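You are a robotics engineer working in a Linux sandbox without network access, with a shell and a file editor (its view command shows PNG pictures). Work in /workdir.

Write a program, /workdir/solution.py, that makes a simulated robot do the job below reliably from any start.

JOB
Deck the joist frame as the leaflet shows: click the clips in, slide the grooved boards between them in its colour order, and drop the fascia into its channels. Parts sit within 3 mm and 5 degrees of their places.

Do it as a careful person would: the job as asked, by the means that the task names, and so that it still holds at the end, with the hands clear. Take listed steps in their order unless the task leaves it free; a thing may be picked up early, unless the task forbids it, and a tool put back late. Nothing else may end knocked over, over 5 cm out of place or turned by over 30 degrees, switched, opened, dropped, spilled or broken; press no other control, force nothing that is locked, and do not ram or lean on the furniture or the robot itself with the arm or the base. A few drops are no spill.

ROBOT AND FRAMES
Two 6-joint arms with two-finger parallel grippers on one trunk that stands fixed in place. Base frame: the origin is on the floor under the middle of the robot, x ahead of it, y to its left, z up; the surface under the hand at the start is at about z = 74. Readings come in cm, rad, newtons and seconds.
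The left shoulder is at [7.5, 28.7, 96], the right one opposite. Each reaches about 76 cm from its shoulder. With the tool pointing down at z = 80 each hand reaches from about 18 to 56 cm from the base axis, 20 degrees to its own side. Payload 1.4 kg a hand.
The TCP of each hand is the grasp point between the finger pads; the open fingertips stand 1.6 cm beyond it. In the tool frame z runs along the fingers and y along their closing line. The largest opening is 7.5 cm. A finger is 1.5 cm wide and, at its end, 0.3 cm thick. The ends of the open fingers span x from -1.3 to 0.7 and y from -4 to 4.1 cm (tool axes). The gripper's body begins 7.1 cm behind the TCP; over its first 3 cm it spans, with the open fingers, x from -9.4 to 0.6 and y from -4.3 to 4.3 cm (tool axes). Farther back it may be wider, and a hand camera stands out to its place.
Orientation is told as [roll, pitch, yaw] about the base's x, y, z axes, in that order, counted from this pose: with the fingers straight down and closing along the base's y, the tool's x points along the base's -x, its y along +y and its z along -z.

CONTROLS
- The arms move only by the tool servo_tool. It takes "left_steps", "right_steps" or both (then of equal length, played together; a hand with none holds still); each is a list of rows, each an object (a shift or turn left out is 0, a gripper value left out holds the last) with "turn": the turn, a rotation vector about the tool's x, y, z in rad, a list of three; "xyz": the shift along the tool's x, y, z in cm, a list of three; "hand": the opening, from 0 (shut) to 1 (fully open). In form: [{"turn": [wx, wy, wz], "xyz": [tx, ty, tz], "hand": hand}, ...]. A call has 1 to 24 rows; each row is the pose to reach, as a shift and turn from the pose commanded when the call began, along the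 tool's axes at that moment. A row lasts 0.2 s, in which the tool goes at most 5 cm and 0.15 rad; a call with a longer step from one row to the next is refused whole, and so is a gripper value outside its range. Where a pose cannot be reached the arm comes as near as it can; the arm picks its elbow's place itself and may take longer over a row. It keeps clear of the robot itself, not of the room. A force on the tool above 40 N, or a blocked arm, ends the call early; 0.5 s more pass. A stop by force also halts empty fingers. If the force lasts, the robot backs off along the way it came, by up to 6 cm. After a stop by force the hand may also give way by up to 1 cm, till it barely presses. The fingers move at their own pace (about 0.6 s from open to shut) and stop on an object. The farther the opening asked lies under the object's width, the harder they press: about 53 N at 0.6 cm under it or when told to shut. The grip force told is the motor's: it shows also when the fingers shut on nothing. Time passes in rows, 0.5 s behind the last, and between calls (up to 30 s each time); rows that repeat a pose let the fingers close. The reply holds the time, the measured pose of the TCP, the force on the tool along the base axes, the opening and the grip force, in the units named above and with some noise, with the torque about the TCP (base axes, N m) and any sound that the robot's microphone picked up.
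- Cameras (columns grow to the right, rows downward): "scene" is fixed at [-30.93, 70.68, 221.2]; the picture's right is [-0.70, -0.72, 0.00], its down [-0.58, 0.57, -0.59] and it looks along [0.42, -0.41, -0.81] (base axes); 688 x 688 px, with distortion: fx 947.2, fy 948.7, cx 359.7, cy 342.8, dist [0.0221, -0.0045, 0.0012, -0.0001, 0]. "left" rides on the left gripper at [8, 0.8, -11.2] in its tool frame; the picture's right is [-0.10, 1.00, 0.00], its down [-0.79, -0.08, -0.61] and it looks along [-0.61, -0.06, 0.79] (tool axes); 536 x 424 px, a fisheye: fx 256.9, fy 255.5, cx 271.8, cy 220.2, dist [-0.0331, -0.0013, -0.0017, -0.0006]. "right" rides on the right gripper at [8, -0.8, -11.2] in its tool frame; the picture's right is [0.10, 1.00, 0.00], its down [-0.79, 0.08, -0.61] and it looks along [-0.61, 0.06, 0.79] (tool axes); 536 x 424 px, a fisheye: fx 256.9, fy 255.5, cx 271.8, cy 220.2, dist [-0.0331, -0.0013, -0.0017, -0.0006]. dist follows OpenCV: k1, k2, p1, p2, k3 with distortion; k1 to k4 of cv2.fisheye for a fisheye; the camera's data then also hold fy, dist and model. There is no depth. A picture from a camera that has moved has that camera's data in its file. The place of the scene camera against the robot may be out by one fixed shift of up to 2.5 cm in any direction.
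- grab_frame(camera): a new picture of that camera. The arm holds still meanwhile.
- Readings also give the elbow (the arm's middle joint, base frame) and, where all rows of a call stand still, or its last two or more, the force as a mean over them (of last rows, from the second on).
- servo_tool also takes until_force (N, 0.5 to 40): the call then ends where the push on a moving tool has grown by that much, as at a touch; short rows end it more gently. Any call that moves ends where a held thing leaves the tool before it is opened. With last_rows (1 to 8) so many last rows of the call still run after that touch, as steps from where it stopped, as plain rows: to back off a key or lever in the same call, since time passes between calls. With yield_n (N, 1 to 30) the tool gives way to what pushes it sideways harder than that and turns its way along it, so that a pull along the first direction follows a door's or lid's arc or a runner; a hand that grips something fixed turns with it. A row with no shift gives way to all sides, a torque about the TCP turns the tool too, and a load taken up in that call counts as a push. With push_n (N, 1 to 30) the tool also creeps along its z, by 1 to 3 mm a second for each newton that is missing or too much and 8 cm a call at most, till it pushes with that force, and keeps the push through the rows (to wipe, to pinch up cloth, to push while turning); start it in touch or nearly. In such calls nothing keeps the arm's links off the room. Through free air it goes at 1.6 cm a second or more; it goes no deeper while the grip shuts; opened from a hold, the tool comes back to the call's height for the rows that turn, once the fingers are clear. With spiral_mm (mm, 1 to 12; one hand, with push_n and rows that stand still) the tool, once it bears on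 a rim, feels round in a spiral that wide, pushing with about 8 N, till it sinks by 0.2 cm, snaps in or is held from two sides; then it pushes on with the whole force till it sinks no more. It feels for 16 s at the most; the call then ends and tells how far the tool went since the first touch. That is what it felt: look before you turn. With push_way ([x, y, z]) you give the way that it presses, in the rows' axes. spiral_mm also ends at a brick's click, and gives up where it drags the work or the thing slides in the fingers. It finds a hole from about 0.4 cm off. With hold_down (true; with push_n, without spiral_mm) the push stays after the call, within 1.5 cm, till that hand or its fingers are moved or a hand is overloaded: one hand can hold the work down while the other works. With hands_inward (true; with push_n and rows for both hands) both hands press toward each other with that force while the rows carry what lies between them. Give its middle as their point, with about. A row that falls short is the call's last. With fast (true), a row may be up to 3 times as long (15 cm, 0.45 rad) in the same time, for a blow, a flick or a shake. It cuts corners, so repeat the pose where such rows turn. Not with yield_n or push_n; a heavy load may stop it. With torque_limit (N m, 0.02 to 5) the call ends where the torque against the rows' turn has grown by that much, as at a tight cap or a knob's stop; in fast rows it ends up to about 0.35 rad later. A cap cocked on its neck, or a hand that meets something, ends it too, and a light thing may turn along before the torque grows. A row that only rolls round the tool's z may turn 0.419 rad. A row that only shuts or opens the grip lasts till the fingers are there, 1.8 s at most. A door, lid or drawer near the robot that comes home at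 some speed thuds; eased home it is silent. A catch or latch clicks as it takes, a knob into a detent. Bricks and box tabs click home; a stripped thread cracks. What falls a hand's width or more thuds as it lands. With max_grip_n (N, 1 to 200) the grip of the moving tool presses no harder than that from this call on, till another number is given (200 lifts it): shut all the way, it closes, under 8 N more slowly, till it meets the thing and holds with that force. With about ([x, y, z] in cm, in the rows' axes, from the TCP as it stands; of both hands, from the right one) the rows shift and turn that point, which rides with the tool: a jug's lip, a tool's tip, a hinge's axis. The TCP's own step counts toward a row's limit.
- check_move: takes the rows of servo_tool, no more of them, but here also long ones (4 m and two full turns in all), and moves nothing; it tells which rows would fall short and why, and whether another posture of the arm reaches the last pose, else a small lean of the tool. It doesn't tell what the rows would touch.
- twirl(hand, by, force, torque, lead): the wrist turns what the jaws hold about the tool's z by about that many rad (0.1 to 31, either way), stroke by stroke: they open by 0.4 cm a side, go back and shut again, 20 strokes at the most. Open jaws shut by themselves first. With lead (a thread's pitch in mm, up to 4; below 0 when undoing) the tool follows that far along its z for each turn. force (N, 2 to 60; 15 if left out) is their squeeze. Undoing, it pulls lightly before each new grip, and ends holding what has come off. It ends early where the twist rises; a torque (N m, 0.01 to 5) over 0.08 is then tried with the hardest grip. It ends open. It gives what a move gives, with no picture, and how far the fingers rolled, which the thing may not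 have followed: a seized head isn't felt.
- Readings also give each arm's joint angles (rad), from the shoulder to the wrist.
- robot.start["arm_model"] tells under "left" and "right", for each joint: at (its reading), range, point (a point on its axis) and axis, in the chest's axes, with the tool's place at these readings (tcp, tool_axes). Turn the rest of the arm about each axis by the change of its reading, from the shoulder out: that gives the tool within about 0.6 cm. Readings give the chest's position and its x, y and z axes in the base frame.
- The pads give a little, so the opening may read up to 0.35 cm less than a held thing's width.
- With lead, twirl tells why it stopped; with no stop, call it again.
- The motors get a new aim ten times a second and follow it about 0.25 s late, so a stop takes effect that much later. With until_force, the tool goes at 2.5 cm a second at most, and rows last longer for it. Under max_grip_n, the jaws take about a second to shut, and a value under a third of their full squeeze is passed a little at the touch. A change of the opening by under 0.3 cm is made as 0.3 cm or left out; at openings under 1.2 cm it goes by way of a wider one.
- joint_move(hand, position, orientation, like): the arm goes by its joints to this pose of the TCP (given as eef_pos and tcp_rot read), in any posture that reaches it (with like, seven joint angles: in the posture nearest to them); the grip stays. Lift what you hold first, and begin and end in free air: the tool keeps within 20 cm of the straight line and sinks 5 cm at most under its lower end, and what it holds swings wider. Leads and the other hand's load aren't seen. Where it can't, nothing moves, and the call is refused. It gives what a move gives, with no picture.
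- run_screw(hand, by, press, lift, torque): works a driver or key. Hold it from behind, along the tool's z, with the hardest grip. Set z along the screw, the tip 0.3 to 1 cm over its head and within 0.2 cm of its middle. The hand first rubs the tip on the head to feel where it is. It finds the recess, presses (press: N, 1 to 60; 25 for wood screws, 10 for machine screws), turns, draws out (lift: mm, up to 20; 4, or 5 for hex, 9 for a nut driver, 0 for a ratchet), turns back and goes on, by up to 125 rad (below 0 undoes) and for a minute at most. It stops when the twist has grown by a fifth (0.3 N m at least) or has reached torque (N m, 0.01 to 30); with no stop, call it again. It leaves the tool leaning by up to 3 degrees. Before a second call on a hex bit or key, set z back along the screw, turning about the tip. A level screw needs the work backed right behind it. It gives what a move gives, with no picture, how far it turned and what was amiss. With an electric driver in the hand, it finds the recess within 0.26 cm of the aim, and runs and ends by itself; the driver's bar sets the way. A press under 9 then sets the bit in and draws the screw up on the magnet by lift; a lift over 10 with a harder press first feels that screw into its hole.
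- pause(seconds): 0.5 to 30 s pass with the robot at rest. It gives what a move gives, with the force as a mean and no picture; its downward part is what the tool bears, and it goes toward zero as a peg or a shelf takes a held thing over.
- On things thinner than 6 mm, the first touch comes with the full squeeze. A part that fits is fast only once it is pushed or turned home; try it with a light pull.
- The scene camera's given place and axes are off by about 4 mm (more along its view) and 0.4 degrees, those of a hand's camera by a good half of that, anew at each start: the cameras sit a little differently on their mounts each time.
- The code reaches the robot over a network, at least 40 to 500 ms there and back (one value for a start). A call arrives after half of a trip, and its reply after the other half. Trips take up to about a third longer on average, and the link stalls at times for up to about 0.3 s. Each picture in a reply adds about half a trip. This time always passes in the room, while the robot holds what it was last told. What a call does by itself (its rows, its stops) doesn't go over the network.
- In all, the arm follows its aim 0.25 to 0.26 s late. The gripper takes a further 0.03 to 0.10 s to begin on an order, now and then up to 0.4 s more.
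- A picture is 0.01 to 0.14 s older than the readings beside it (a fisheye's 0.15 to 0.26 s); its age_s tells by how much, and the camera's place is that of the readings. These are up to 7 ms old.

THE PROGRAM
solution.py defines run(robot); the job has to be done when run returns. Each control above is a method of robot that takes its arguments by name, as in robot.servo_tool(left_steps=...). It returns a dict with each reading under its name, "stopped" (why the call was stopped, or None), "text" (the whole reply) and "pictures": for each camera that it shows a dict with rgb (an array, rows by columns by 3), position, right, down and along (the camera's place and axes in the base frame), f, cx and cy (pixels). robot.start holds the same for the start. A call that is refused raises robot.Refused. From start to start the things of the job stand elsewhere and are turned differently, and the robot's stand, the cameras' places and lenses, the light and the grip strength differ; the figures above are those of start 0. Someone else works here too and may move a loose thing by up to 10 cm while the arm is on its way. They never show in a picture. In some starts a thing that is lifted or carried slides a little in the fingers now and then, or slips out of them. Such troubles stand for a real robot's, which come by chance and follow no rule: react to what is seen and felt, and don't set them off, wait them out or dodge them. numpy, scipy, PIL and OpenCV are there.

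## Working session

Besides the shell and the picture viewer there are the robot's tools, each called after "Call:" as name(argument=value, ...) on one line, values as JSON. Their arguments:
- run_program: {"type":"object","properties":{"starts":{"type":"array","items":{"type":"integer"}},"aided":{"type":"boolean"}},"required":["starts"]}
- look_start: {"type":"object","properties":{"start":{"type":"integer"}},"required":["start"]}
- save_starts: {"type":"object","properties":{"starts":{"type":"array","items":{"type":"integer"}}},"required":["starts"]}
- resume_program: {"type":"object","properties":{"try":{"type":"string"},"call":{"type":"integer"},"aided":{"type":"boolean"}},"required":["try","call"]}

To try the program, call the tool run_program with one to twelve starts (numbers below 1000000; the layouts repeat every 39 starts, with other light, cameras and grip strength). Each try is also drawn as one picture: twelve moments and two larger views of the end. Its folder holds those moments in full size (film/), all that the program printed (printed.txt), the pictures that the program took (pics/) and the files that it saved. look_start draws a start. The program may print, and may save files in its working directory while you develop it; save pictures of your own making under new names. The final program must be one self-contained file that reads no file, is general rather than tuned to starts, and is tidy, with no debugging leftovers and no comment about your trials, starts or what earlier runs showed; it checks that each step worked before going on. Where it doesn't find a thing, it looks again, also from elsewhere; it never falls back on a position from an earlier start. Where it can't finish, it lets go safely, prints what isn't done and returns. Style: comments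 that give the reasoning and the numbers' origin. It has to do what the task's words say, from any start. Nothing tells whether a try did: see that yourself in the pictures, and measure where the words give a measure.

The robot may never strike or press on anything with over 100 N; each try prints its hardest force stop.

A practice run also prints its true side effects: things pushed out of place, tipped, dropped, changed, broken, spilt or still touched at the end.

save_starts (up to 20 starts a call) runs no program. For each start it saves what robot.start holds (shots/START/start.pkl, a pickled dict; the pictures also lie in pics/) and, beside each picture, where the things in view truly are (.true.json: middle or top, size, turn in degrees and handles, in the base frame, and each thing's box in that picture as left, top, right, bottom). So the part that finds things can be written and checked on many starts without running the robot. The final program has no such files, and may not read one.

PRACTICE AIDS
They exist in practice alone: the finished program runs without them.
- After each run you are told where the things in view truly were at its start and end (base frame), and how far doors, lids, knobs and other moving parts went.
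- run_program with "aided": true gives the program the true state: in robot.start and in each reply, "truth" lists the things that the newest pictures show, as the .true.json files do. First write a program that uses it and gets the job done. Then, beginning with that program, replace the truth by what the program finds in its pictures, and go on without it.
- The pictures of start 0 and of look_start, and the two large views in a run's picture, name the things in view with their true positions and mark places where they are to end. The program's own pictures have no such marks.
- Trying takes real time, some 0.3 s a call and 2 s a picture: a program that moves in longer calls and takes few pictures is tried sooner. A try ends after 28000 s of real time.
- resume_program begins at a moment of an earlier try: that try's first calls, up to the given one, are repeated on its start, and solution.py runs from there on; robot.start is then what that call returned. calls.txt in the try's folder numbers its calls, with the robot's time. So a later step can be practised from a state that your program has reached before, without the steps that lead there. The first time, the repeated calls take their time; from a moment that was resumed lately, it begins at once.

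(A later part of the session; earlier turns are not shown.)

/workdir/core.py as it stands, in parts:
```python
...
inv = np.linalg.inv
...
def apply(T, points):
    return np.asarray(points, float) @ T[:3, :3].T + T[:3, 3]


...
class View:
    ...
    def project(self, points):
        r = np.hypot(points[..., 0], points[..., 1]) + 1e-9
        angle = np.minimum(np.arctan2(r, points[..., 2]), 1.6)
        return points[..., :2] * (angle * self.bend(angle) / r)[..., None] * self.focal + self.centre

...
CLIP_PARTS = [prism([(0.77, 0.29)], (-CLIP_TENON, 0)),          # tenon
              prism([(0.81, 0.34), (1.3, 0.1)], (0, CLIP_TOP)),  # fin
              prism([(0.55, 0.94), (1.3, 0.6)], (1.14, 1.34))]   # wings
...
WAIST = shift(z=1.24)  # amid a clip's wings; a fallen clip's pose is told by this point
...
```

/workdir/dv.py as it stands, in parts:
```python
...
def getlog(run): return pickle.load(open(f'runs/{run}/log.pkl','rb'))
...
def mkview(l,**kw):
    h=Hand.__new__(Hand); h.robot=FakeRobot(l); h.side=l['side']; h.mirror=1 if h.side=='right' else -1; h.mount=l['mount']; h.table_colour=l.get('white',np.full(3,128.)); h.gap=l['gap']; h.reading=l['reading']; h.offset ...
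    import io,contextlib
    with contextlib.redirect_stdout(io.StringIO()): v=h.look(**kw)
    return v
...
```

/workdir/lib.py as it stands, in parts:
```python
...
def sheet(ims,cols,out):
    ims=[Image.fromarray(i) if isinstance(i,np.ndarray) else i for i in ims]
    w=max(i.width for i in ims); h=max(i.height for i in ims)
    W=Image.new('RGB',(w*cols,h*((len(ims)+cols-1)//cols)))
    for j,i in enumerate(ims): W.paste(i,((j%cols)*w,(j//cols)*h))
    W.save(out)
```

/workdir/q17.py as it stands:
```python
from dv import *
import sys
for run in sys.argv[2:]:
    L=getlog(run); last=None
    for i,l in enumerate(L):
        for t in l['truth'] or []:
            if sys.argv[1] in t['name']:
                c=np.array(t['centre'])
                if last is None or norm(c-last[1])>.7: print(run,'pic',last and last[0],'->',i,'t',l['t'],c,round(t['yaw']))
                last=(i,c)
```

Call:
run_program(starts=[313,306,317,320,321,322,323,324], aided=true)

```text
start 313: the program ran to its end; ended at 151 s after 61 calls; force stops 0; side effects: none; picture: runs/058_start313/film.png
truly, at the start (base frame, cm): grey grooved board middle [54.5, 26.0, 75.2], turned -96.0 degrees; beige grooved board middle [67.2, 35.1, 75.2], turned -98.0 degrees; red grooved board middle [34.0, 25.9, 75.2], turned -14.0 degrees; white fascia board middle [33.8, -10.9, 77.7], turned -68.0 degrees; black deck clip middle [50.3, -13.5, 76.6], turned -98.0 degrees; black deck clip middle [49.8, -17.2, 76.6], turned -98.0 degrees; black deck clip middle [49.2, -21.0, 76.6], turned -98.0 degrees; black deck clip middle [48.7, -24.8, 76.6], turned -98.0 degrees; black deck clip middle [55.3, -14.2, 76.6], turned -98.0 degrees; black deck clip middle [54.7, -17.9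, 76.6], turned -98.0 degrees; black deck clip middle [54.2, -21.7, 76.6], turned -98.0 degrees; black deck clip middle [53.7, -25.5, 76.6], turned -98.0 degrees; folded blue t-shirt middle [44.8, -60.2, 77.1], turned -89.0 degrees; folded blue t-shirt middle [45.1, -59.8, 75.0], turned -91.0 degrees
truly, at the end (base frame, cm): grey grooved board middle [54.5, 26.0, 75.2], turned -96.0 degrees; beige grooved board middle [67.2, 35.1, 75.2], turned -98.0 degrees; red grooved board middle [34.0, 25.9, 75.2], turned -14.0 degrees; white fascia board middle [33.8, -10.9, 77.7], turned -68.0 degrees; black deck clip middle [51.7, -4.7, 75.8], turned -93.0 degrees; black deck clip middle [48.2, 14.6, 79.6], turned -90.0 degrees; black deck clip middle [49.1, -21.0, 76.6], turned -98.0 degrees; black deck clip middle [48.6, -24.8, 76.6], turned -98.0 degrees; black deck clip middle [55.1, -14.2, 76.6], turned -98.0 degrees; black deck clip middle [54.5, -17.9, 76.6], turned -98.0 degrees; black deck clip middle [54.0, -21.7, 76.6], turned -98.0 degrees; black deck clip middle [53.6, -25.4, 76.6], turned -98.0 degrees; deck leaflet middle [80.1, 5.6, 87.3], turned -95.0 degrees; folded blue t-shirt middle [44.8, -60.2, 77.1], turned -89.0 degrees; clip holder middle [51.8, -19.5, 75.0], turned -98.0 degrees; folded blue t-shirt middle [45.1, -59.8, 75.0], turned -91.0 degrees
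!DROP [(array([ -2., -10.,  -3.]), 0)]
! 51.1 43.0 no hand gets at the fallen clip
! 61.2 69.4 no hand gets at the fallen clip
!-> False 115
 20 pics 133s

start 306: the program ran to its end; ended at 313 s after 154 calls; force stops 0; side effects: none; picture: runs/058_start306/film.png
truly, at the start (base frame, cm): grey grooved board middle [59.1, 25.7, 75.2], turned -81.0 degrees; beige grooved board middle [59.4, 37.6, 75.2], turned 103.0 degrees; red grooved board middle [37.5, 22.5, 75.2], turned 99.0 degrees; white fascia board middle [33.8, -17.6, 77.7], turned -75.0 degrees; black deck clip middle [48.8, -16.2, 76.6], turned -109.0 degrees; black deck clip middle [47.5, -19.8, 76.6], turned -109.0 degrees; black deck clip middle [46.3, -23.4, 76.6], turned -109.0 degrees; black deck clip middle [45.0, -27.0, 76.6], turned -109.0 degrees; black deck clip middle [53.5, -17.9, 76.6], turned -109.0 degrees; black deck clip middle [52.2, -21.5, 76.6], turned -109.0 degrees; black deck clip middle [51.0, -25.1, 76.6], turned -109.0 degrees; black deck clip middle [49.7, -28.6, 76.6], turned -109.0 degrees; clip holder middle [49.2, -22.4, 75.0], turned -109.0 degrees
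truly, at the end (base frame, cm): grey grooved board middle [59.1, 25.7, 75.2], turned -81.0 degrees; beige grooved board middle [59.4, 37.6, 75.2], turned 103.0 degrees; red grooved board middle [37.5, 22.5, 75.2], turned 99.0 degrees; white fascia board middle [33.8, -17.6, 77.7], turned -75.0 degrees; black deck clip middle [48.2, 14.6, 79.6], turned -90.0 degrees; black deck clip middle [51.9, -2.7, 74.8], turned -97.0 degrees; black deck clip middle [48.2, 8.2, 79.6], turned -91.0 degrees; black deck clip middle [44.8, -27.1, 76.6], turned -108.0 degrees; black deck clip middle [53.1, -17.9, 76.6], turned -110.0 degrees; black deck clip middle [51.9, -21.5, 76.6], turned -107.0 degrees; black deck clip middle [50.7, -25.1, 76.6], turned -108.0 degrees; black deck clip middle [49.5, -28.7, 76.6], turned -108.0 degrees; clip holder middle [49.0, -22.5, 75.0], turned -108.0 degrees; deck leaflet middle [80.6, 3.4, 87.3], turned -93.0 degrees; orange border piece middle [47.2, 53.9, 75.1], turned -1.0 degrees; brown border piece middle [47.2, 60.5, 75.1], turned 1.0 degrees
!DROP [(array([-15., -12.,  -4.]), 74)]
!GLEAN [-15. -13.  -4.] 74 20 right 4 False [  0. -10.  96.] [74]
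!GLEAN [-18.  -0.  -4.] 74 13 right 4 False [  0.  28. 152.] [74]
!GLEAN [-18.   8.  -3.] 0 0 left 1.7 False [ -0. -30. -29.] [0]
!-> True 164
! 213.4 ['heard: thud']
!DROP [(array([-1., -8., -4.]), 74)]
! 267.5 260.8 no hand gets at the fallen clip
! 274.8 260.8 no hand gets at the fallen clip
!-> False 97
 50 pics 317s

start 317: the program ran to its end; ended at 254 s after 124 calls; force stops 0; side effects: none; picture: runs/058_start317/film.png
truly, at the start (base frame, cm): grey grooved board middle [46.1, 33.2, 75.2], turned -94.0 degrees; beige grooved board middle [55.3, 44.5, 75.2], turned -87.0 degrees; red grooved board middle [26.1, 31.7, 75.2], turned -4.0 degrees; white fascia board middle [25.0, -5.5, 77.7], turned -88.0 degrees; black deck clip middle [42.3, -11.9, 76.6], turned -130.0 degrees; black deck clip middle [39.9, -14.8, 76.6], turned -130.0 degrees; black deck clip middle [37.4, -17.7, 76.6], turned -130.0 degrees; black deck clip middle [35.0, -20.6, 76.6], turned -130.0 degrees; black deck clip middle [46.1, -15.1, 76.6], turned -130.0 degrees; black deck clip middle [43.7, -18.0, 76.6], turned -130.0 degrees; black deck clip middle [41.3, -20.9, 76.6], turned -130.0 degrees; black deck clip middle [38.9, -23.8, 76.6], turned -130.0 degrees; clip holder middle [40.6, -17.8, 75.0], turned -130.0 degrees
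truly, at the end (base frame, cm): grey grooved board middle [46.1, 33.2, 75.2], turned -94.0 degrees; beige grooved board middle [55.3, 44.5, 75.2], turned -87.0 degrees; red grooved board middle [26.1, 31.7, 75.2], turned -4.0 degrees; white fascia board middle [25.0, -5.5, 77.7], turned -88.0 degrees; black deck clip middle [41.6, -12.6, 76.8], turned -10.0 degrees; black deck clip middle [39.6, -14.8, 76.6], turned -129.0 degrees; black deck clip middle [37.2, -17.7, 76.6], turned -129.0 degrees; black deck clip middle [34.8, -20.7, 76.6], turned -129.0 degrees; black deck clip middle [45.8, -15.1, 76.6], turned -129.0 degrees; black deck clip middle [43.5, -17.9, 76.6], turned -129.0 degrees; black deck clip middle [41.1, -20.9, 76.6], turned -129.0 degrees; black deck clip middle [38.7, -23.8, 76.6], turned -129.0 degrees; clip holder middle [40.3, -17.9, 75.0], turned -129.0 degrees; folded blue t-shirt middle [34.7, -55.2, 77.1], turned -89.0 degrees; folded blue t-shirt middle [35.0, -54.8, 75.0], turned -91.0 degrees; deck leaflet middle [70.0, -3.3, 87.3], turned -85.0 degrees
!DROP [(array([ -2., -22.,  -2.]), 77)]
!GLEAN [  3. -25.  -2.] 17 10 left 1.7 False [-19. -36. -39.] [0]
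! 75.9 56.0 the fingers missed the fallen clip
! 233.4 238.7 the fallen clip is nowhere to be seen
! 254.1 247.7 the clip holder has been moved
!-> False 226
 50 pics 278s

start 320: the program ran to its end; ended at 451 s after 218 calls; force stops 0; side effects: none; picture: runs/058_start320/film.png
truly, at the start (base frame, cm): grey grooved board middle [60.9, 27.0, 75.2], turned -79.0 degrees; beige grooved board middle [57.9, 39.8, 75.2], turned -91.0 degrees; red grooved board middle [38.9, 31.4, 75.2], turned 139.0 degrees; white fascia board middle [35.5, -16.6, 77.7], turned -109.0 degrees; black deck clip middle [45.3, -18.4, 76.6], turned -88.0 degrees; black deck clip middle [45.4, -22.2, 76.6], turned -88.0 degrees; black deck clip middle [45.5, -26.0, 76.6], turned -88.0 degrees; black deck clip middle [45.6, -29.8, 76.6], turned -88.0 degrees; black deck clip middle [50.3, -18.2, 76.6], turned -88.0 degrees; black deck clip middle [50.4, -22.0, 76.6], turned -88.0 degrees; black deck clip middle [50.5, -25.8, 76.6], turned -88.0 degrees; black deck clip middle [50.6, -29.6, 76.6], turned -88.0 degrees; folded blue t-shirt middle [44.7, -60.2, 77.1], turned -89.0 degrees; folded blue t-shirt middle [45.0, -59.8, 75.0], turned -91.0 degrees; clip holder middle [48.0, -24.0, 75.0], turned -88.0 degrees
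truly, at the end (base frame, cm): grey grooved board middle [60.9, 27.0, 75.2], turned -79.0 degrees; beige grooved board middle [57.9, 39.8, 75.2], turned -91.0 degrees; red grooved board middle [38.9, 31.4, 75.2], turned 139.0 degrees; white fascia board middle [35.5, -16.6, 77.7], turned -109.0 degrees; black deck clip middle [48.2, 14.6, 79.6], turned 91.0 degrees; black deck clip middle [48.2, 8.2, 79.6], turned 90.0 degrees; black deck clip middle [48.2, 1.8, 79.6], turned -90.0 degrees; black deck clip middle [45.4, -29.7, 76.6], turned -88.0 degrees; black deck clip middle [50.0, -18.1, 76.6], turned -88.0 degrees; black deck clip middle [50.1, -21.9, 76.6], turned -88.0 degrees; black deck clip middle [50.2, -25.7, 76.6], turned -88.0 degrees; black deck clip middle [50.4, -29.5, 76.6], turned -88.0 degrees; clip holder middle [47.7, -23.9, 75.0], turned -88.0 degrees; deck leaflet middle [75.6, -1.1, 87.3], turned -90.0 degrees; orange border piece middle [47.2, 53.9, 75.1], turned -1.0 degrees
!DROP [(array([-14., -22.,  -4.]), 90)]
!GLEAN [-14. -21.  -4.] 90 21 right 3.3 False [ 0. 15.  0.] [90]
!GLEAN [-22.  -8.  -4.] 90 13 right 3.3 False [  0. -45.  62.] [90]
!GLEAN [-18.   0.  -3.] 0 0 left 1.7 False [  0. -30. -28.] [0]
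!-> True 151
!DROP [(array([-0.,  3., -4.]), 74)]
!GLEAN [ 0.  4. -4.] 74 29 left 5.2 True [  0. -20.  -0.] [74]
!GLEAN [-18.  12.  -4.] 74 13 left 4 False [  0.  28. -83.] [74]
!GLEAN [-18.  -0.  -3.] 0 0 left 1.7 False [  0. -30.  -1.] [0]
!-> True 159
!DROP [(array([ -3., -12.,   2.]), 0)]
!GLEAN [ -3. -12.   2.] 0 0 right 1.7 False [ -0. -30.   2.] [0]
! rim
!-> True 60
 68 pics 439s

start 321: the program ran to its end; ended at 469 s after 266 calls; force stops 0; side effects: none; picture: runs/058_start321/film.png
truly, at the start (base frame, cm): grey grooved board middle [49.5, 36.5, 75.2], turned -71.0 degrees; beige grooved board middle [49.6, 50.0, 75.2], turned -93.0 degrees; red grooved board middle [29.5, 42.3, 75.2], turned -18.0 degrees; white fascia board middle [29.9, -3.2, 77.7], turned -103.0 degrees; black deck clip middle [42.5, -11.9, 76.6], turned -61.0 degrees; black deck clip middle [44.3, -15.3, 76.6], turned -61.0 degrees; black deck clip middle [46.1, -18.6, 76.6], turned -61.0 degrees; black deck clip middle [47.9, -21.9, 76.6], turned -61.0 degrees; black deck clip middle [46.9, -9.5, 76.6], turned -61.0 degrees; black deck clip middle [48.7, -12.9, 76.6], turned -61.0 degrees; black deck clip middle [50.5, -16.2, 76.6], turned -61.0 degrees; black deck clip middle [52.3, -19.5, 76.6], turned -61.0 degrees; folded blue t-shirt middle [39.8, -50.2, 77.1], turned -89.0 degrees; folded blue t-shirt middle [40.1, -49.8, 75.0], turned -91.0 degrees; clip holder middle [47.4, -15.7, 75.0], turned -61.0 degrees
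truly, at the end (base frame, cm): grey grooved board middle [49.5, 36.5, 75.2], turned -71.0 degrees; beige grooved board middle [49.6, 50.0, 75.2], turned -93.0 degrees; red grooved board middle [29.5, 42.3, 75.2], turned -18.0 degrees; white fascia board middle [32.6, -4.1, 74.8], turned -93.0 degrees; black deck clip middle [43.2, 24.6, 79.6], turned 90.0 degrees; black deck clip middle [43.2, 18.2, 79.6], turned -90.0 degrees; black deck clip middle [43.2, 11.8, 79.6], turned 90.0 degrees; black deck clip middle [47.8, -22.1, 76.6], turned -60.0 degrees; black deck clip middle [46.6, -9.7, 76.6], turned -61.0 degrees; black deck clip middle [48.4, -13.0, 76.6], turned -61.0 degrees; black deck clip middle [50.3, -16.3, 76.6], turned -61.0 degrees; black deck clip middle [52.1, -19.6, 76.6], turned -61.0 degrees; folded blue t-shirt middle [39.8, -50.2, 77.1], turned -89.0 degrees; clip holder middle [47.2, -15.9, 75.0], turned -61.0 degrees; deck leaflet middle [73.5, 10.3, 87.3], turned -97.0 degrees; folded blue t-shirt middle [40.1, -49.8, 75.0], turned -91.0 degrees
!DROP [(array([-11., -21.,  -4.]), 74)]
!GLEAN [-11. -21.  -4.] 74 20 left 4 False [  0. -10. -47.] [74]
!GLEAN [-18.  -0.  -4.] 74 13 left 4 False [-0. 28. 89.] [74]
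!GLEAN [-18.   8.  -3.] 0 1 left 1.7 False [ -0. -20. -30.] [0]
!-> True 122
!DROP [(array([ -1., -12.,   2.]), 0)]
!GLEAN [ -1. -12.   2.] 0 0 left 1.7 False [  0. -30.   4.] [0]
!-> True 48
! 238.0 ['heard: thud']
!DROP [(array([ -3., -16.,  -4.]), 74)]
!GLEAN [ -3. -17.  -4.] 74 23 right 4 False [ -0. -20.  22.] [74]
!GLEAN [-17.   5.  -4.] 74 20 left 4 False [  0. -10.  62.] [74]
!GLEAN [-18.   0.  -4.] 74 13 left 4 False [ 0. 28. 89.] [74]
!GLEAN [-18.   8.  -3.] 0 1 left 1.7 False [ -0. -20. -32.] [0]
! rim
! rim
!-> True 230
 88 pics 454s

start 322: the program ran to its end; ended at 232 s after 113 calls; force stops 0; side effects: none; picture: runs/058_start322/film.png
truly, at the start (base frame, cm): grey grooved board middle [63.1, 26.1, 75.2], turned -89.0 degrees; beige grooved board middle [64.3, 37.8, 75.2], turned -87.0 degrees; red grooved board middle [42.9, 31.8, 75.2], turned 172.0 degrees; white fascia board middle [34.9, -22.7, 77.7], turned -86.0 degrees; black deck clip middle [46.3, -18.6, 76.6], turned -71.0 degrees; black deck clip middle [47.6, -22.2, 76.6], turned -71.0 degrees; black deck clip middle [48.8, -25.8, 76.6], turned -71.0 degrees; black deck clip middle [50.0, -29.4, 76.6], turned -71.0 degrees; black deck clip middle [51.0, -17.0, 76.6], turned -71.0 degrees; black deck clip middle [52.3, -20.6, 76.6], turned -71.0 degrees; black deck clip middle [53.5, -24.2, 76.6], turned -71.0 degrees; black deck clip middle [54.8, -27.8, 76.6], turned -71.0 degrees; clip holder middle [50.5, -23.2, 75.0], turned -71.0 degrees; folded blue t-shirt middle [49.7, -60.2, 77.1], turned -89.0 degrees
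truly, at the end (base frame, cm): grey grooved board middle [63.1, 26.1, 75.2], turned -89.0 degrees; beige grooved board middle [64.3, 37.8, 75.2], turned -87.0 degrees; red grooved board middle [42.9, 31.8, 75.2], turned 172.0 degrees; white fascia board middle [34.9, -22.7, 77.7], turned -86.0 degrees; black deck clip middle [53.2, 14.6, 79.6], turned -90.0 degrees; black deck clip middle [48.6, -25.8, 76.6], turned -70.0 degrees; black deck clip middle [49.9, -29.4, 76.6], turned -70.0 degrees; black deck clip middle [50.7, -17.0, 76.6], turned -70.0 degrees; black deck clip middle [52.0, -20.6, 76.6], turned -70.0 degrees; black deck clip middle [53.3, -24.2, 76.6], turned -70.0 degrees; black deck clip middle [54.6, -27.7, 76.6], turned -70.0 degrees; deck leaflet middle [84.5, 11.0, 87.3], turned -88.0 degrees; folded blue t-shirt middle [49.7, -60.2, 77.1], turned -89.0 degrees; folded blue t-shirt middle [50.0, -59.8, 75.0], turned -91.0 degrees; clip holder middle [50.3, -23.2, 75.0], turned -70.0 degrees; orange border piece middle [52.2, 53.9, 75.1], turned -1.0 degrees
!DROP [(array([-1., -2., -4.]), 74)]
! 13.9 41.5 no hand gets at the fallen clip
! 146.5 152.1 the fallen clip is nowhere to be seen
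!-> False 199
 42 pics 225s

start 323: the program ran to its end; ended at 586 s after 255 calls; force stops 0; side effects: none; picture: runs/058_start323/film.png
truly, at the start (base frame, cm): grey grooved board middle [63.3, 19.1, 75.2], turned -89.0 degrees; beige grooved board middle [62.1, 28.2, 75.2], turned -77.0 degrees; red grooved board middle [40.1, 16.9, 75.2], turned 21.0 degrees; white fascia board middle [38.3, -32.1, 77.7], turned -67.0 degrees; black deck clip middle [51.4, -29.6, 76.6], turned -89.0 degrees; black deck clip middle [51.5, -33.4, 76.6], turned -89.0 degrees; black deck clip middle [51.6, -37.2, 76.6], turned -89.0 degrees; black deck clip middle [51.7, -41.0, 76.6], turned -89.0 degrees; black deck clip middle [56.4, -29.5, 76.6], turned -89.0 degrees; black deck clip middle [56.5, -33.3, 76.6], turned -89.0 degrees; black deck clip middle [56.6, -37.1, 76.6], turned -89.0 degrees; black deck clip middle [56.7, -40.9, 76.6], turned -89.0 degrees; clip holder middle [54.0, -35.3, 75.0], turned -89.0 degrees
truly, at the end (base frame, cm): grey grooved board middle [63.3, 19.1, 75.2], turned -89.0 degrees; beige grooved board middle [62.1, 28.2, 75.2], turned -77.0 degrees; red grooved board middle [40.1, 16.9, 75.2], turned 21.0 degrees; white fascia board middle [38.3, -32.1, 77.7], turned -67.0 degrees; black deck clip middle [53.2, -1.8, 79.6], turned -90.0 degrees; black deck clip middle [53.2, 4.6, 79.6], turned -90.0 degrees; black deck clip middle [57.5, -14.1, 74.8], turned 89.0 degrees; black deck clip middle [51.5, -41.0, 76.6], turned -87.0 degrees; black deck clip middle [53.2, -8.2, 79.6], turned -90.0 degrees; black deck clip middle [56.1, -33.2, 76.6], turned -87.0 degrees; black deck clip middle [56.3, -37.0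, 76.6], turned -87.0 degrees; black deck clip middle [56.4, -40.8, 76.6], turned -87.0 degrees; clip holder middle [53.7, -35.2, 75.0], turned -87.0 degrees; deck leaflet middle [85.8, -14.5, 87.3], turned -95.0 degrees; orange border piece middle [52.2, 43.9, 75.1], turned -1.0 degrees; brown border piece middle [52.2, 50.5, 75.1], turned 1.0 degrees
!DROP [(array([ -6., -12.,   2.]), 0)]
!GLEAN [ -6. -11.   2.] 0 2 right 1.7 False [  0. -40.  -1.] [0]
!-> True 88
!DROP [(array([-18., -21.,  -4.]), 90)]
!GLEAN [-17. -21.  -4.] 90 20 right 3.3 False [0. 0. 3.] [90]
!GLEAN [-18.   0.  -4.] 90 13 left 3.3 False [ -0. -45. -62.] [90]
!GLEAN [-18.   4.  -3.] 0 0 right 1.7 False [  0. -30.  29.] [0]
!-> True 194
!DROP [(array([ 2., -4., -4.]), 74)]
!GLEAN [ 1. -4. -4.] 74 28 right 5.3 True [  0. -30.  -0.] [74]
! 409.8 ['heard: thud']
! 276.9 409.8 what the right hand held has slipped out
! 539.6 545.7 the fallen clip is nowhere to be seen
!-> False 224
 87 pics 501s

start 324: the program ran to its end; ended at 198 s after 85 calls; force stops 0; side effects: none; picture: runs/058_start324/film.png
truly, at the start (base frame, cm): grey grooved board middle [68.7, 27.1, 75.2], turned -94.0 degrees; beige grooved board middle [59.2, 36.4, 75.2], turned -79.0 degrees; red grooved board middle [34.8, 27.7, 75.2], turned -10.0 degrees; white fascia board middle [40.2, -30.4, 77.7], turned -111.0 degrees; black deck clip middle [50.8, -21.2, 76.6], turned -92.0 degrees; black deck clip middle [50.7, -25.0, 76.6], turned -92.0 degrees; black deck clip middle [50.5, -28.8, 76.6], turned -92.0 degrees; black deck clip middle [50.4, -32.6, 76.6], turned -92.0 degrees; black deck clip middle [55.8, -21.4, 76.6], turned -92.0 degrees; black deck clip middle [55.7, -25.1, 76.6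], turned -92.0 degrees; black deck clip middle [55.5, -28.9, 76.6], turned -92.0 degrees; black deck clip middle [55.4, -32.7, 76.6], turned -92.0 degrees; folded blue t-shirt middle [44.7, -60.2, 77.1], turned -89.0 degrees; folded blue t-shirt middle [45.0, -59.8, 75.0], turned -91.0 degrees; clip holder middle [53.1, -27.0, 75.0], turned -92.0 degrees
truly, at the end (base frame, cm): grey grooved board middle [68.7, 27.1, 75.2], turned -94.0 degrees; beige grooved board middle [59.2, 36.4, 75.2], turned -79.0 degrees; red grooved board middle [34.8, 27.7, 75.2], turned -10.0 degrees; white fascia board middle [40.2, -30.4, 77.7], turned -111.0 degrees; black deck clip middle [50.7, -21.2, 76.6], turned -92.0 degrees; black deck clip middle [50.5, -25.0, 76.6], turned -92.0 degrees; black deck clip middle [50.4, -28.8, 76.6], turned -92.0 degrees; black deck clip middle [55.4, 0.3, 75.3], turned 161.0 degrees; black deck clip middle [48.2, 14.6, 79.6], turned -90.0 degrees; black deck clip middle [55.5, -25.1, 76.6], turned -92.0 degrees; black deck clip middle [55.4, -28.9, 76.6], turned -92.0 degrees; black deck clip middle [55.3, -32.7, 76.6], turned -92.0 degrees; deck leaflet middle [76.2, -2.8, 87.3], turned -99.0 degrees; folded blue t-shirt middle [44.7, -60.2, 77.1], turned -89.0 degrees; folded blue t-shirt middle [45.0, -59.8, 75.0], turned -91.0 degrees; orange border piece middle [47.2, 53.9, 75.1], turned -1.0 degrees
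! 35.1 ['heard: thud']
!DROP [(array([-1., -7., -3.]), 0)]
!GLEAN [-1. -6. -3.] 0 3 left 1.7 False [  0. -30.  21.] [0]
! 78.6 43.9 the fingers missed the fallen clip
!GLEAN [ 1. -7. -3.] 48 27 right 5.0 True [  0. -30.  -0.] [90]
! 99.2 120.4 the fingers missed the fallen clip
!-> False 161
 26 pics 182s
```

```bash
cd /workdir && python q17.py fascia 058_start321; grep -nE "OVERLOOK|GLEAN|PUT|pic 1?[0-9]+ " runs/058_start321/trace.txt | grep -vE "pic" | cut -c1-150 | head -12; for s in 313 306 322 324 323 317; do echo == $s; grep -nE "OVERLOOK|GLEAN|match|Setback" runs/058_start$s/trace.txt | cut -c1-130 | tail -n +$([ $s = 306 ] && echo 22 || ([ $s = 323 ] && echo 29 || echo 1)) | head -13; done
```

```text
058_start321 pic None -> 0 t 2.4 [29.9 -3.2 77.7] -103
058_start321 pic 13 -> 14 t 70.8 [32.6 -4.1 74.8] -93
63:OVERLOOK [41.78 -7.14 75.  ] 1.0 right [ 41.02 -10.22  88.49] [  0. -20.   0.]
72:!GLEAN [-11. -21.  -4.] 74 20 left 4 False [  0. -10. -47.] [74]
89:PUT 10.978521529057916 [-18.     0.    -4.05] [-74.     0.    -0.18] | [30.3  15.21 76.12] [  0. -10. -90.]
100:OVERLOOK [30.3  14.84 74.95] 0.25 left [33.07 10.15 88.36] [ 0. -5.  0.]
109:!GLEAN [-18.  -0.  -4.] 74 13 left 4 False [-0. 28. 89.] [74]
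125:PUT 2.4561200716450804 [-18.     8.    -2.56] [  0.     0.   149.82] | [29.8  22.03 77.04] [ -0. -46.  60.]
136:OVERLOOK [30.28 22.84 76.44] 0.25 left [33.04 18.15 89.85] [ 0. -5.  0.]
147:!GLEAN [-18.   8.  -3.] 0 1 left 1.7 False [ -0. -20. -30.] [0]
212:OVERLOOK [46.88  5.08 75.  ] 12.011607897615553 left [45.88  1.42 88.67] [  0. -20. -60.]
224:!GLEAN [ -1. -12.   2.] 0 0 left 1.7 False [  0. -30.   4.] [0]
284:OVERLOOK [46.58  2.87 75.  ] 22.1251896239024 left [45.58 -0.78 88.67] [  0. -20. -60.]
296:OVERLOOK [38.74  3.02 76.78] 6.0 left [37.94 -1.68 90.45] [  0. -20.   0.]
== 313
63:OVERLOOK [51.11 -2.44 75.  ] 13.988395061100425 left [50.39  0.76 86.24] [ -0. -48. -90.]
72:   match 0.60 [51.88 -3.13 75.32] [-157.22    6.83   -9.92] tilt 156
73:Setback: no hand gets at the fallen clip.
75:OVERLOOK [51.88 -3.13 75.32] 13.691213978665301 right [ 52.42 -13.28  87.13] [  0.  10. -90.]
84:   match 0.57 [51.68 -4.6  75.51] [-88.04  23.87  92.93] tilt 88
85:Setback: no hand gets at the fallen clip.
== 306
180:   match 0.97 [35.41 12.57 76.38] [  1.02  -0.59 -28.76] tilt 1
182:   match 0.43 [50.64 22.43 75.8 ] [95.04 14.99 13.53] tilt 95
184:   match 0.50 [45.97 20.05 80.85] [118.94  57.57  46.75] tilt 105
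185:!GLEAN [-18.   8.  -3.] 0 0 left 1.7 False [ -0. -30. -29.] [0]
189:   match 1.07 [35.81 12.18 75.85] [ -0.59  -0.08 -31.48] tilt 1
193:   match 1.08 [35.53 12.31 76.26] [ -1.59   1.38 -31.3 ] tilt 2
197:   match 1.11 [35.71 12.16 76.13] [ -0.8    1.4  -30.22] tilt 2
255:OVERLOOK [51.29  5.92 75.  ] 13.375538184755964 left [52.16  7.99 86.92] [-0. 10. 90.]
263:OVERLOOK [53.27 11.04 75.  ] 2.690078180959592 left [52.17  7.22 88.35] [  0. -20. -60.]
272:   match 0.60 [52.42 -1.81 74.68] [-55.55 -71.36 -53.97] tilt 80
274:   match 0.58 [51.81  0.09 76.68] [-86.15  44.08  -7.29] tilt 87
276:   match 0.73 [43.69 -6.58 75.81] [162.22 -28.44 129.86] tilt 147
278:   match 0.72 [43.99 -3.77 78.54] [  8.98  78.55 107.39] tilt 79
== 322
72:OVERLOOK [56.21  0.66 75.  ] 19.267498845728618 right [ 55.61 -10.17  86.3 ] [  0. -48.  90.]
80:   match 0.76 [56.9   2.81 75.26] [-77.08   0.88  54.37] tilt 77
82:   match 0.52 [56.69  0.19 76.37] [-62.99 -33.09  87.7 ] tilt 68
84:   match 0.24 [56.8  -6.91 81.32] [-28.74 -28.91  99.91] tilt 40
85:Setback: no hand gets at the fallen clip.
87:OVERLOOK [56.9   2.81 74.95] 23.4 right [52.96 -6.81 86.25] [  0. -48.  60.]
94:OVERLOOK [58.28 -1.06 75.  ] 13.528245862012215 right [55.7  -8.32 87.54] [ -0. -35.  60.]
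102:   match 0.69 [58.39  2.54 74.23] [-115.5   -42.94 -138.25] tilt 108
104:   match 0.54 [57.3   0.77 76.37] [108.74  42.23  28.82] tilt 104
106:   match 0.58 [29.66 33.28 74.4 ] [-127.07    1.94   93.97] tilt 127
108:   match 0.73 [48.78 16.02 76.01] [168.64  16.56  48.09] tilt 160
109:OVERLOOK [48.78 16.02 76.01] 6.044906648902914 left [48.44 11.4  89.41] [  0. -20.   0.]
117:OVERLOOK [58.34 10.94 75.  ] 13.2878143273002 left [55.9   9.92 87.85] [  0. -35. -60.]
== 324
73:OVERLOOK [51.81  1.57 75.  ] 13.323590211877857 left [50.84  1.5  87.44] [ -0. -35. -90.]
82:   match 0.79 [52.66 -1.43 76.38] [ 11.19 -13.22  21.17] tilt 17
84:   match 0.60 [52.47  2.63 79.66] [ 14.48 -40.63 -96.05] tilt 43
85:!GLEAN [-1. -6. -3.] 0 3 left 1.7 False [  0. -30.  21.] [0]
90:   match 0.44 [53.33 -2.06 75.76] [-1.42  7.79  3.59] tilt 8
94:   match 0.22 [52.58 -2.12 76.38] [ 4.03 -4.32  4.11] tilt 6
98:   match 0.18 [53.25 -1.83 75.92] [10.72 -6.71  4.04] tilt 13
104:Setback: the fingers missed the fallen clip.
106:OVERLOOK [52.66 -1.43 76.44] 3.9 left [51.68  1.19 87.68] [ -0. -48. -90.]
115:   match 0.66 [54.09 -5.1  74.81] [ 13.34 -20.86  59.5 ] tilt 25
117:   match 0.68 [54.04 -2.36 76.19] [ 29.63 -39.45 -96.86] tilt 48
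119:   match 0.60 [43.96 -6.03 77.41] [ 15.08 -13.7   53.6 ] tilt 20
120:!GLEAN [ 1. -7. -3.] 48 27 right 5.0 True [  0. -30.  -0.] [90]
== 323
250:OVERLOOK [40.31 -0.85 76.55] 1.1828187626229638 right [39.49 -4.02 89.97] [  0. -20.   0.]
260:   match 0.97 [40.01 -1.07 76.32] [-1.64  0.21 28.71] tilt 2
261:!GLEAN [-18.   4.  -3.] 0 0 right 1.7 False [  0. -30.  29.] [0]
266:   match 1.03 [40.15 -0.85 76.15] [ 1.85  0.96 31.99] tilt 2
270:   match 1.09 [39.98 -0.92 76.37] [ 0.17  1.25 31.91] tilt 1
275:   match 1.08 [39.99 -0.9  76.37] [ 0.65  2.73 30.59] tilt 3
328:OVERLOOK [56.24 -8.14 75.  ] 17.924430621655066 right [ 55.4  -19.16  86.47] [  0. -48.  90.]
336:   match 0.54 [ 59.19 -10.96  75.73] [ 92.77 -18.78  12.12] tilt 93
338:   match 0.30 [ 58.04 -14.54  78.76] [-81.39  -2.48 -85.89] tilt 81
340:   match 0.70 [59.47 -8.86 75.28] [-79.83   2.56  26.21] tilt 80
342:   match 0.09 [ 56.89 -17.7   81.59] [ 54.19   1.5  -14.31] tilt 54
343:!GLEAN [ 1. -4. -4.] 74 28 right 5.3 True [  0. -30.  -0.] [74]
348:   match 0.81 [60.08 -8.45 74.33] [-69.89   0.79  30.04] tilt 70
== 317
67:OVERLOOK [ 40.79 -10.73  75.  ] 0.42021522513288034 right [ 43.84 -14.2   87.91] [ 0. -5.  0.]
76:   match 0.47 [ 46.27 -15.11  76.95] [  4.5   11.09 133.28] tilt 12
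78:   match 0.33 [ 43.62 -18.35  76.47] [-168.98   11.64  104.82] tilt 164
80:   match 0.35 [ 41.16 -20.99  77.46] [-31.38 -45.35 -44.59] tilt 53
82:   match 0.28 [ 34.83 -20.98  77.08] [ 62.93  26.25 141.16] tilt 66
83:OVERLOOK [ 46.27 -15.11  76.95] 1.0 right [ 45.87 -18.58  90.2 ] [  0. -20.   0.]
91:   match 0.51 [ 46.13 -15.02  77.16] [  1.98 -16.81 -46.14] tilt 17
93:   match 0.33 [ 38.7  -24.03  76.9 ] [-165.65   12.41  107.28] tilt 161
95:   match 0.41 [ 41.08 -20.93  77.45] [ 14.29 -16.32 -48.5 ] tilt 22
97:   match 0.37 [ 43.46 -18.01  77.56] [ 11.15 -17.28 -53.74] tilt 20
98:!GLEAN [  3. -25.  -2.] 17 10 left 1.7 False [-19. -36. -39.] [0]
105:   match 0.43 [ 42.84 -15.12  75.19] [ 11.46 -26.07 -51.22] tilt 28
109:   match 0.17 [ 45.91 -16.71  76.96] [-16.1  -21.26 -33.55] tilt 26
```

```bash
cd /workdir && cat > q18.py <<'E'
from dv import *
import sys
ims=[]
for a in sys.argv[1:]:
    run,i=a.split(':'); l=getlog(run)[int(i)]; v=mkview(l); cam=l.get('camera',l['pose']@l['mount'])
    im=(255*(v.rgb/255.)**(1/1.6)).astype(np.uint8)
    if 'free' in l: im[l['free']==0]=(im[l['free']==0]*.7+np.array([0,0,70])).astype(np.uint8)
    for T,_ in l.get('fits',[]):
        for part in CLIP_PARTS: cv2.polylines(im,[cv2.convexHull((v.project(apply(inv(cam)@T@inv(WAIST),part))+.5).astype(np.int32))],True,(0,255,255),1)
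    im=im[::-1,::-1][:,20:516].copy(); cv2.putText(im,a[9:],(5,20),0,.6,(255,0,0),2); ims.append(im)
sheet(ims,3,'v/a.png')
E
for x in 313:72 322:80 324:82 317:76; do s=${x%:*}; n=${x#*:}; head -$n runs/058_start$s/trace.txt | grep -E "pic|frame" | tail -4 | cut -c1-100; done; sed -n 72,100p runs/058_start321/trace.txt | cut -c1-130 | grep -E " t=|pic|PUT"
```

```text
   pic 7 left
   frame 0.97/182 offset [-0.07  0.    0.25] twist [-0.23 -2.22  1.78]
   pic 8 left
   frame 0.95/270 offset [-0.14 -0.07  0.21] twist [ 0.44 -2.27  1.52]
   pic 7 right
   frame 0.92/316 offset [ 0.27 -0.11 -0.12] twist [ 0.69 -0.65  2.72]
   pic 8 right
   frame 0.94/318 offset [ 0.43 -0.46 -0.28] twist [ 0.37 -0.33  2.56]
   pic 7 left
   frame 0.98/219 offset [ 0.35  0.95 -0.95] twist [ 2.45  3.9  -1.12]
   pic 8 left
   frame 0.97/279 offset [ 0.21  0.48 -0.83] twist [ 1.73  4.14 -1.21]
   pic 8 right
   frame 1.00/269 offset [ 0.17 -0.34 -0.1 ] twist [-1.78 -0.04  0.85]
   pic 9 right
   frame 0.99/295 offset [ 0.27 -0.41 -0.15] twist [-1.98 -0.25  0.91]
   r t=36.5 n=19 at [ 27.96 -45.04 101.94] lag [-0.04 -0.04 -0.06] F [-0.5  1.4 -1.2] gap 7.46/0  
   l t=41.6 n=23 at [36.81 -5.62 85.3 ] lag [0.1 0.  0.3] F [ 0.5  0.  -0.2] gap 4.0/0  
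   pic 9 left
   l t=44.6 n=9 at [36.59 -5.75 78.62] lag [ 0.23 -0.06  0.42] F [-0.1 -0.5  0.4] gap 4.0/0  
   pic 10 left
   l t=46.4 n=3 at [36.6  -5.93 77.68] lag [0.13 0.02 0.3 ] F [-0.5  1.7  0.2] gap 4.0/0  
   pic 11 left
   l t=48.2 n=3 at [36.69 -6.05 76.09] lag [0.12 0.04 0.4 ] F [-0.7  2.1  1.5] gap 4.0/0  
   l t=49.5 n=3 at [36.6  -6.2  76.12] lag [ 0.03 -0.11  0.43] F [ 0.9 -0.8  1.6] gap 2.53/50  
   l t=52.3 n=11 at [36.57 -6.07 84.4 ] lag [-0.    0.02 -0.29] F [ 2.9 -3.7 -0.9] gap 2.53/50  
PUT 10.978521529057916 [-18.     0.    -4.05] [-74.     0.    -0.18] | [30.3  15.21 76.12] [  0. -10. -90.]
   l t=56.9 n=16 at [30.42 15.05 81.32] lag [ 0.12 -0.15  0.2 ] F [0.  0.6 0.7] gap 2.53/50  
   pic 12 left
   l t=58.6 n=5 at [30.31 15.28 78.03] lag [ 0.12 -0.08  0.11] F [0.1 0.8 0.8] gap 2.51/50  
   pic 13 left
   l t=59.7 n=2 at [30.37 15.23 77.17] lag [ 0.18 -0.06  0.16] F [-0.1  0.7 -0.2] gap 2.51/50  
   l t=61.7 n=7 at [30.49 15.15 75.95] lag [ 0.3  -0.14  0.39] F [-0.1  0.4  2.5] gap 2.51/50  
   l t=63.0 n=3 at [30.37 15.17 75.74] lag [ 0.18 -0.12  0.18] F [0.1 0.1 0.1] gap 3.9/0  
   l t=65.8 n=11 at [30.09 15.36 81.34] lag [-0.1   0.07 -0.22] F [-0.3  0.2 -0.3] gap 3.9/0  
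```

```bash
cd /workdir && python q18.py 058_start313:7 058_start313:8 058_start322:8 058_start324:7 058_start324:8 058_start317:9; python - <<'E'
from dv import *
L=getlog('058_start321')
for i in range(7,16): print(i,L[i]['side'],[(t['centre'],t['tilt']) for t in L[i]['truth'] if 'fascia' in t['name']])
E
```

```text
7 right [([29.9, -3.2, 77.7], 0)]
8 right [([29.9, -3.2, 77.7], 0)]
9 left [([29.9, -3.2, 77.7], 0)]
10 left [([29.9, -3.2, 77.7], 0)]
11 left [([29.9, -3.2, 77.7], 0)]
12 left [([29.9, -3.2, 77.7], 0)]
13 left [([29.9, -3.2, 77.7], 0)]
14 left [([32.6, -4.1, 74.8], 90)]
15 left [([32.6, -4.1, 74.8], 90)]
```

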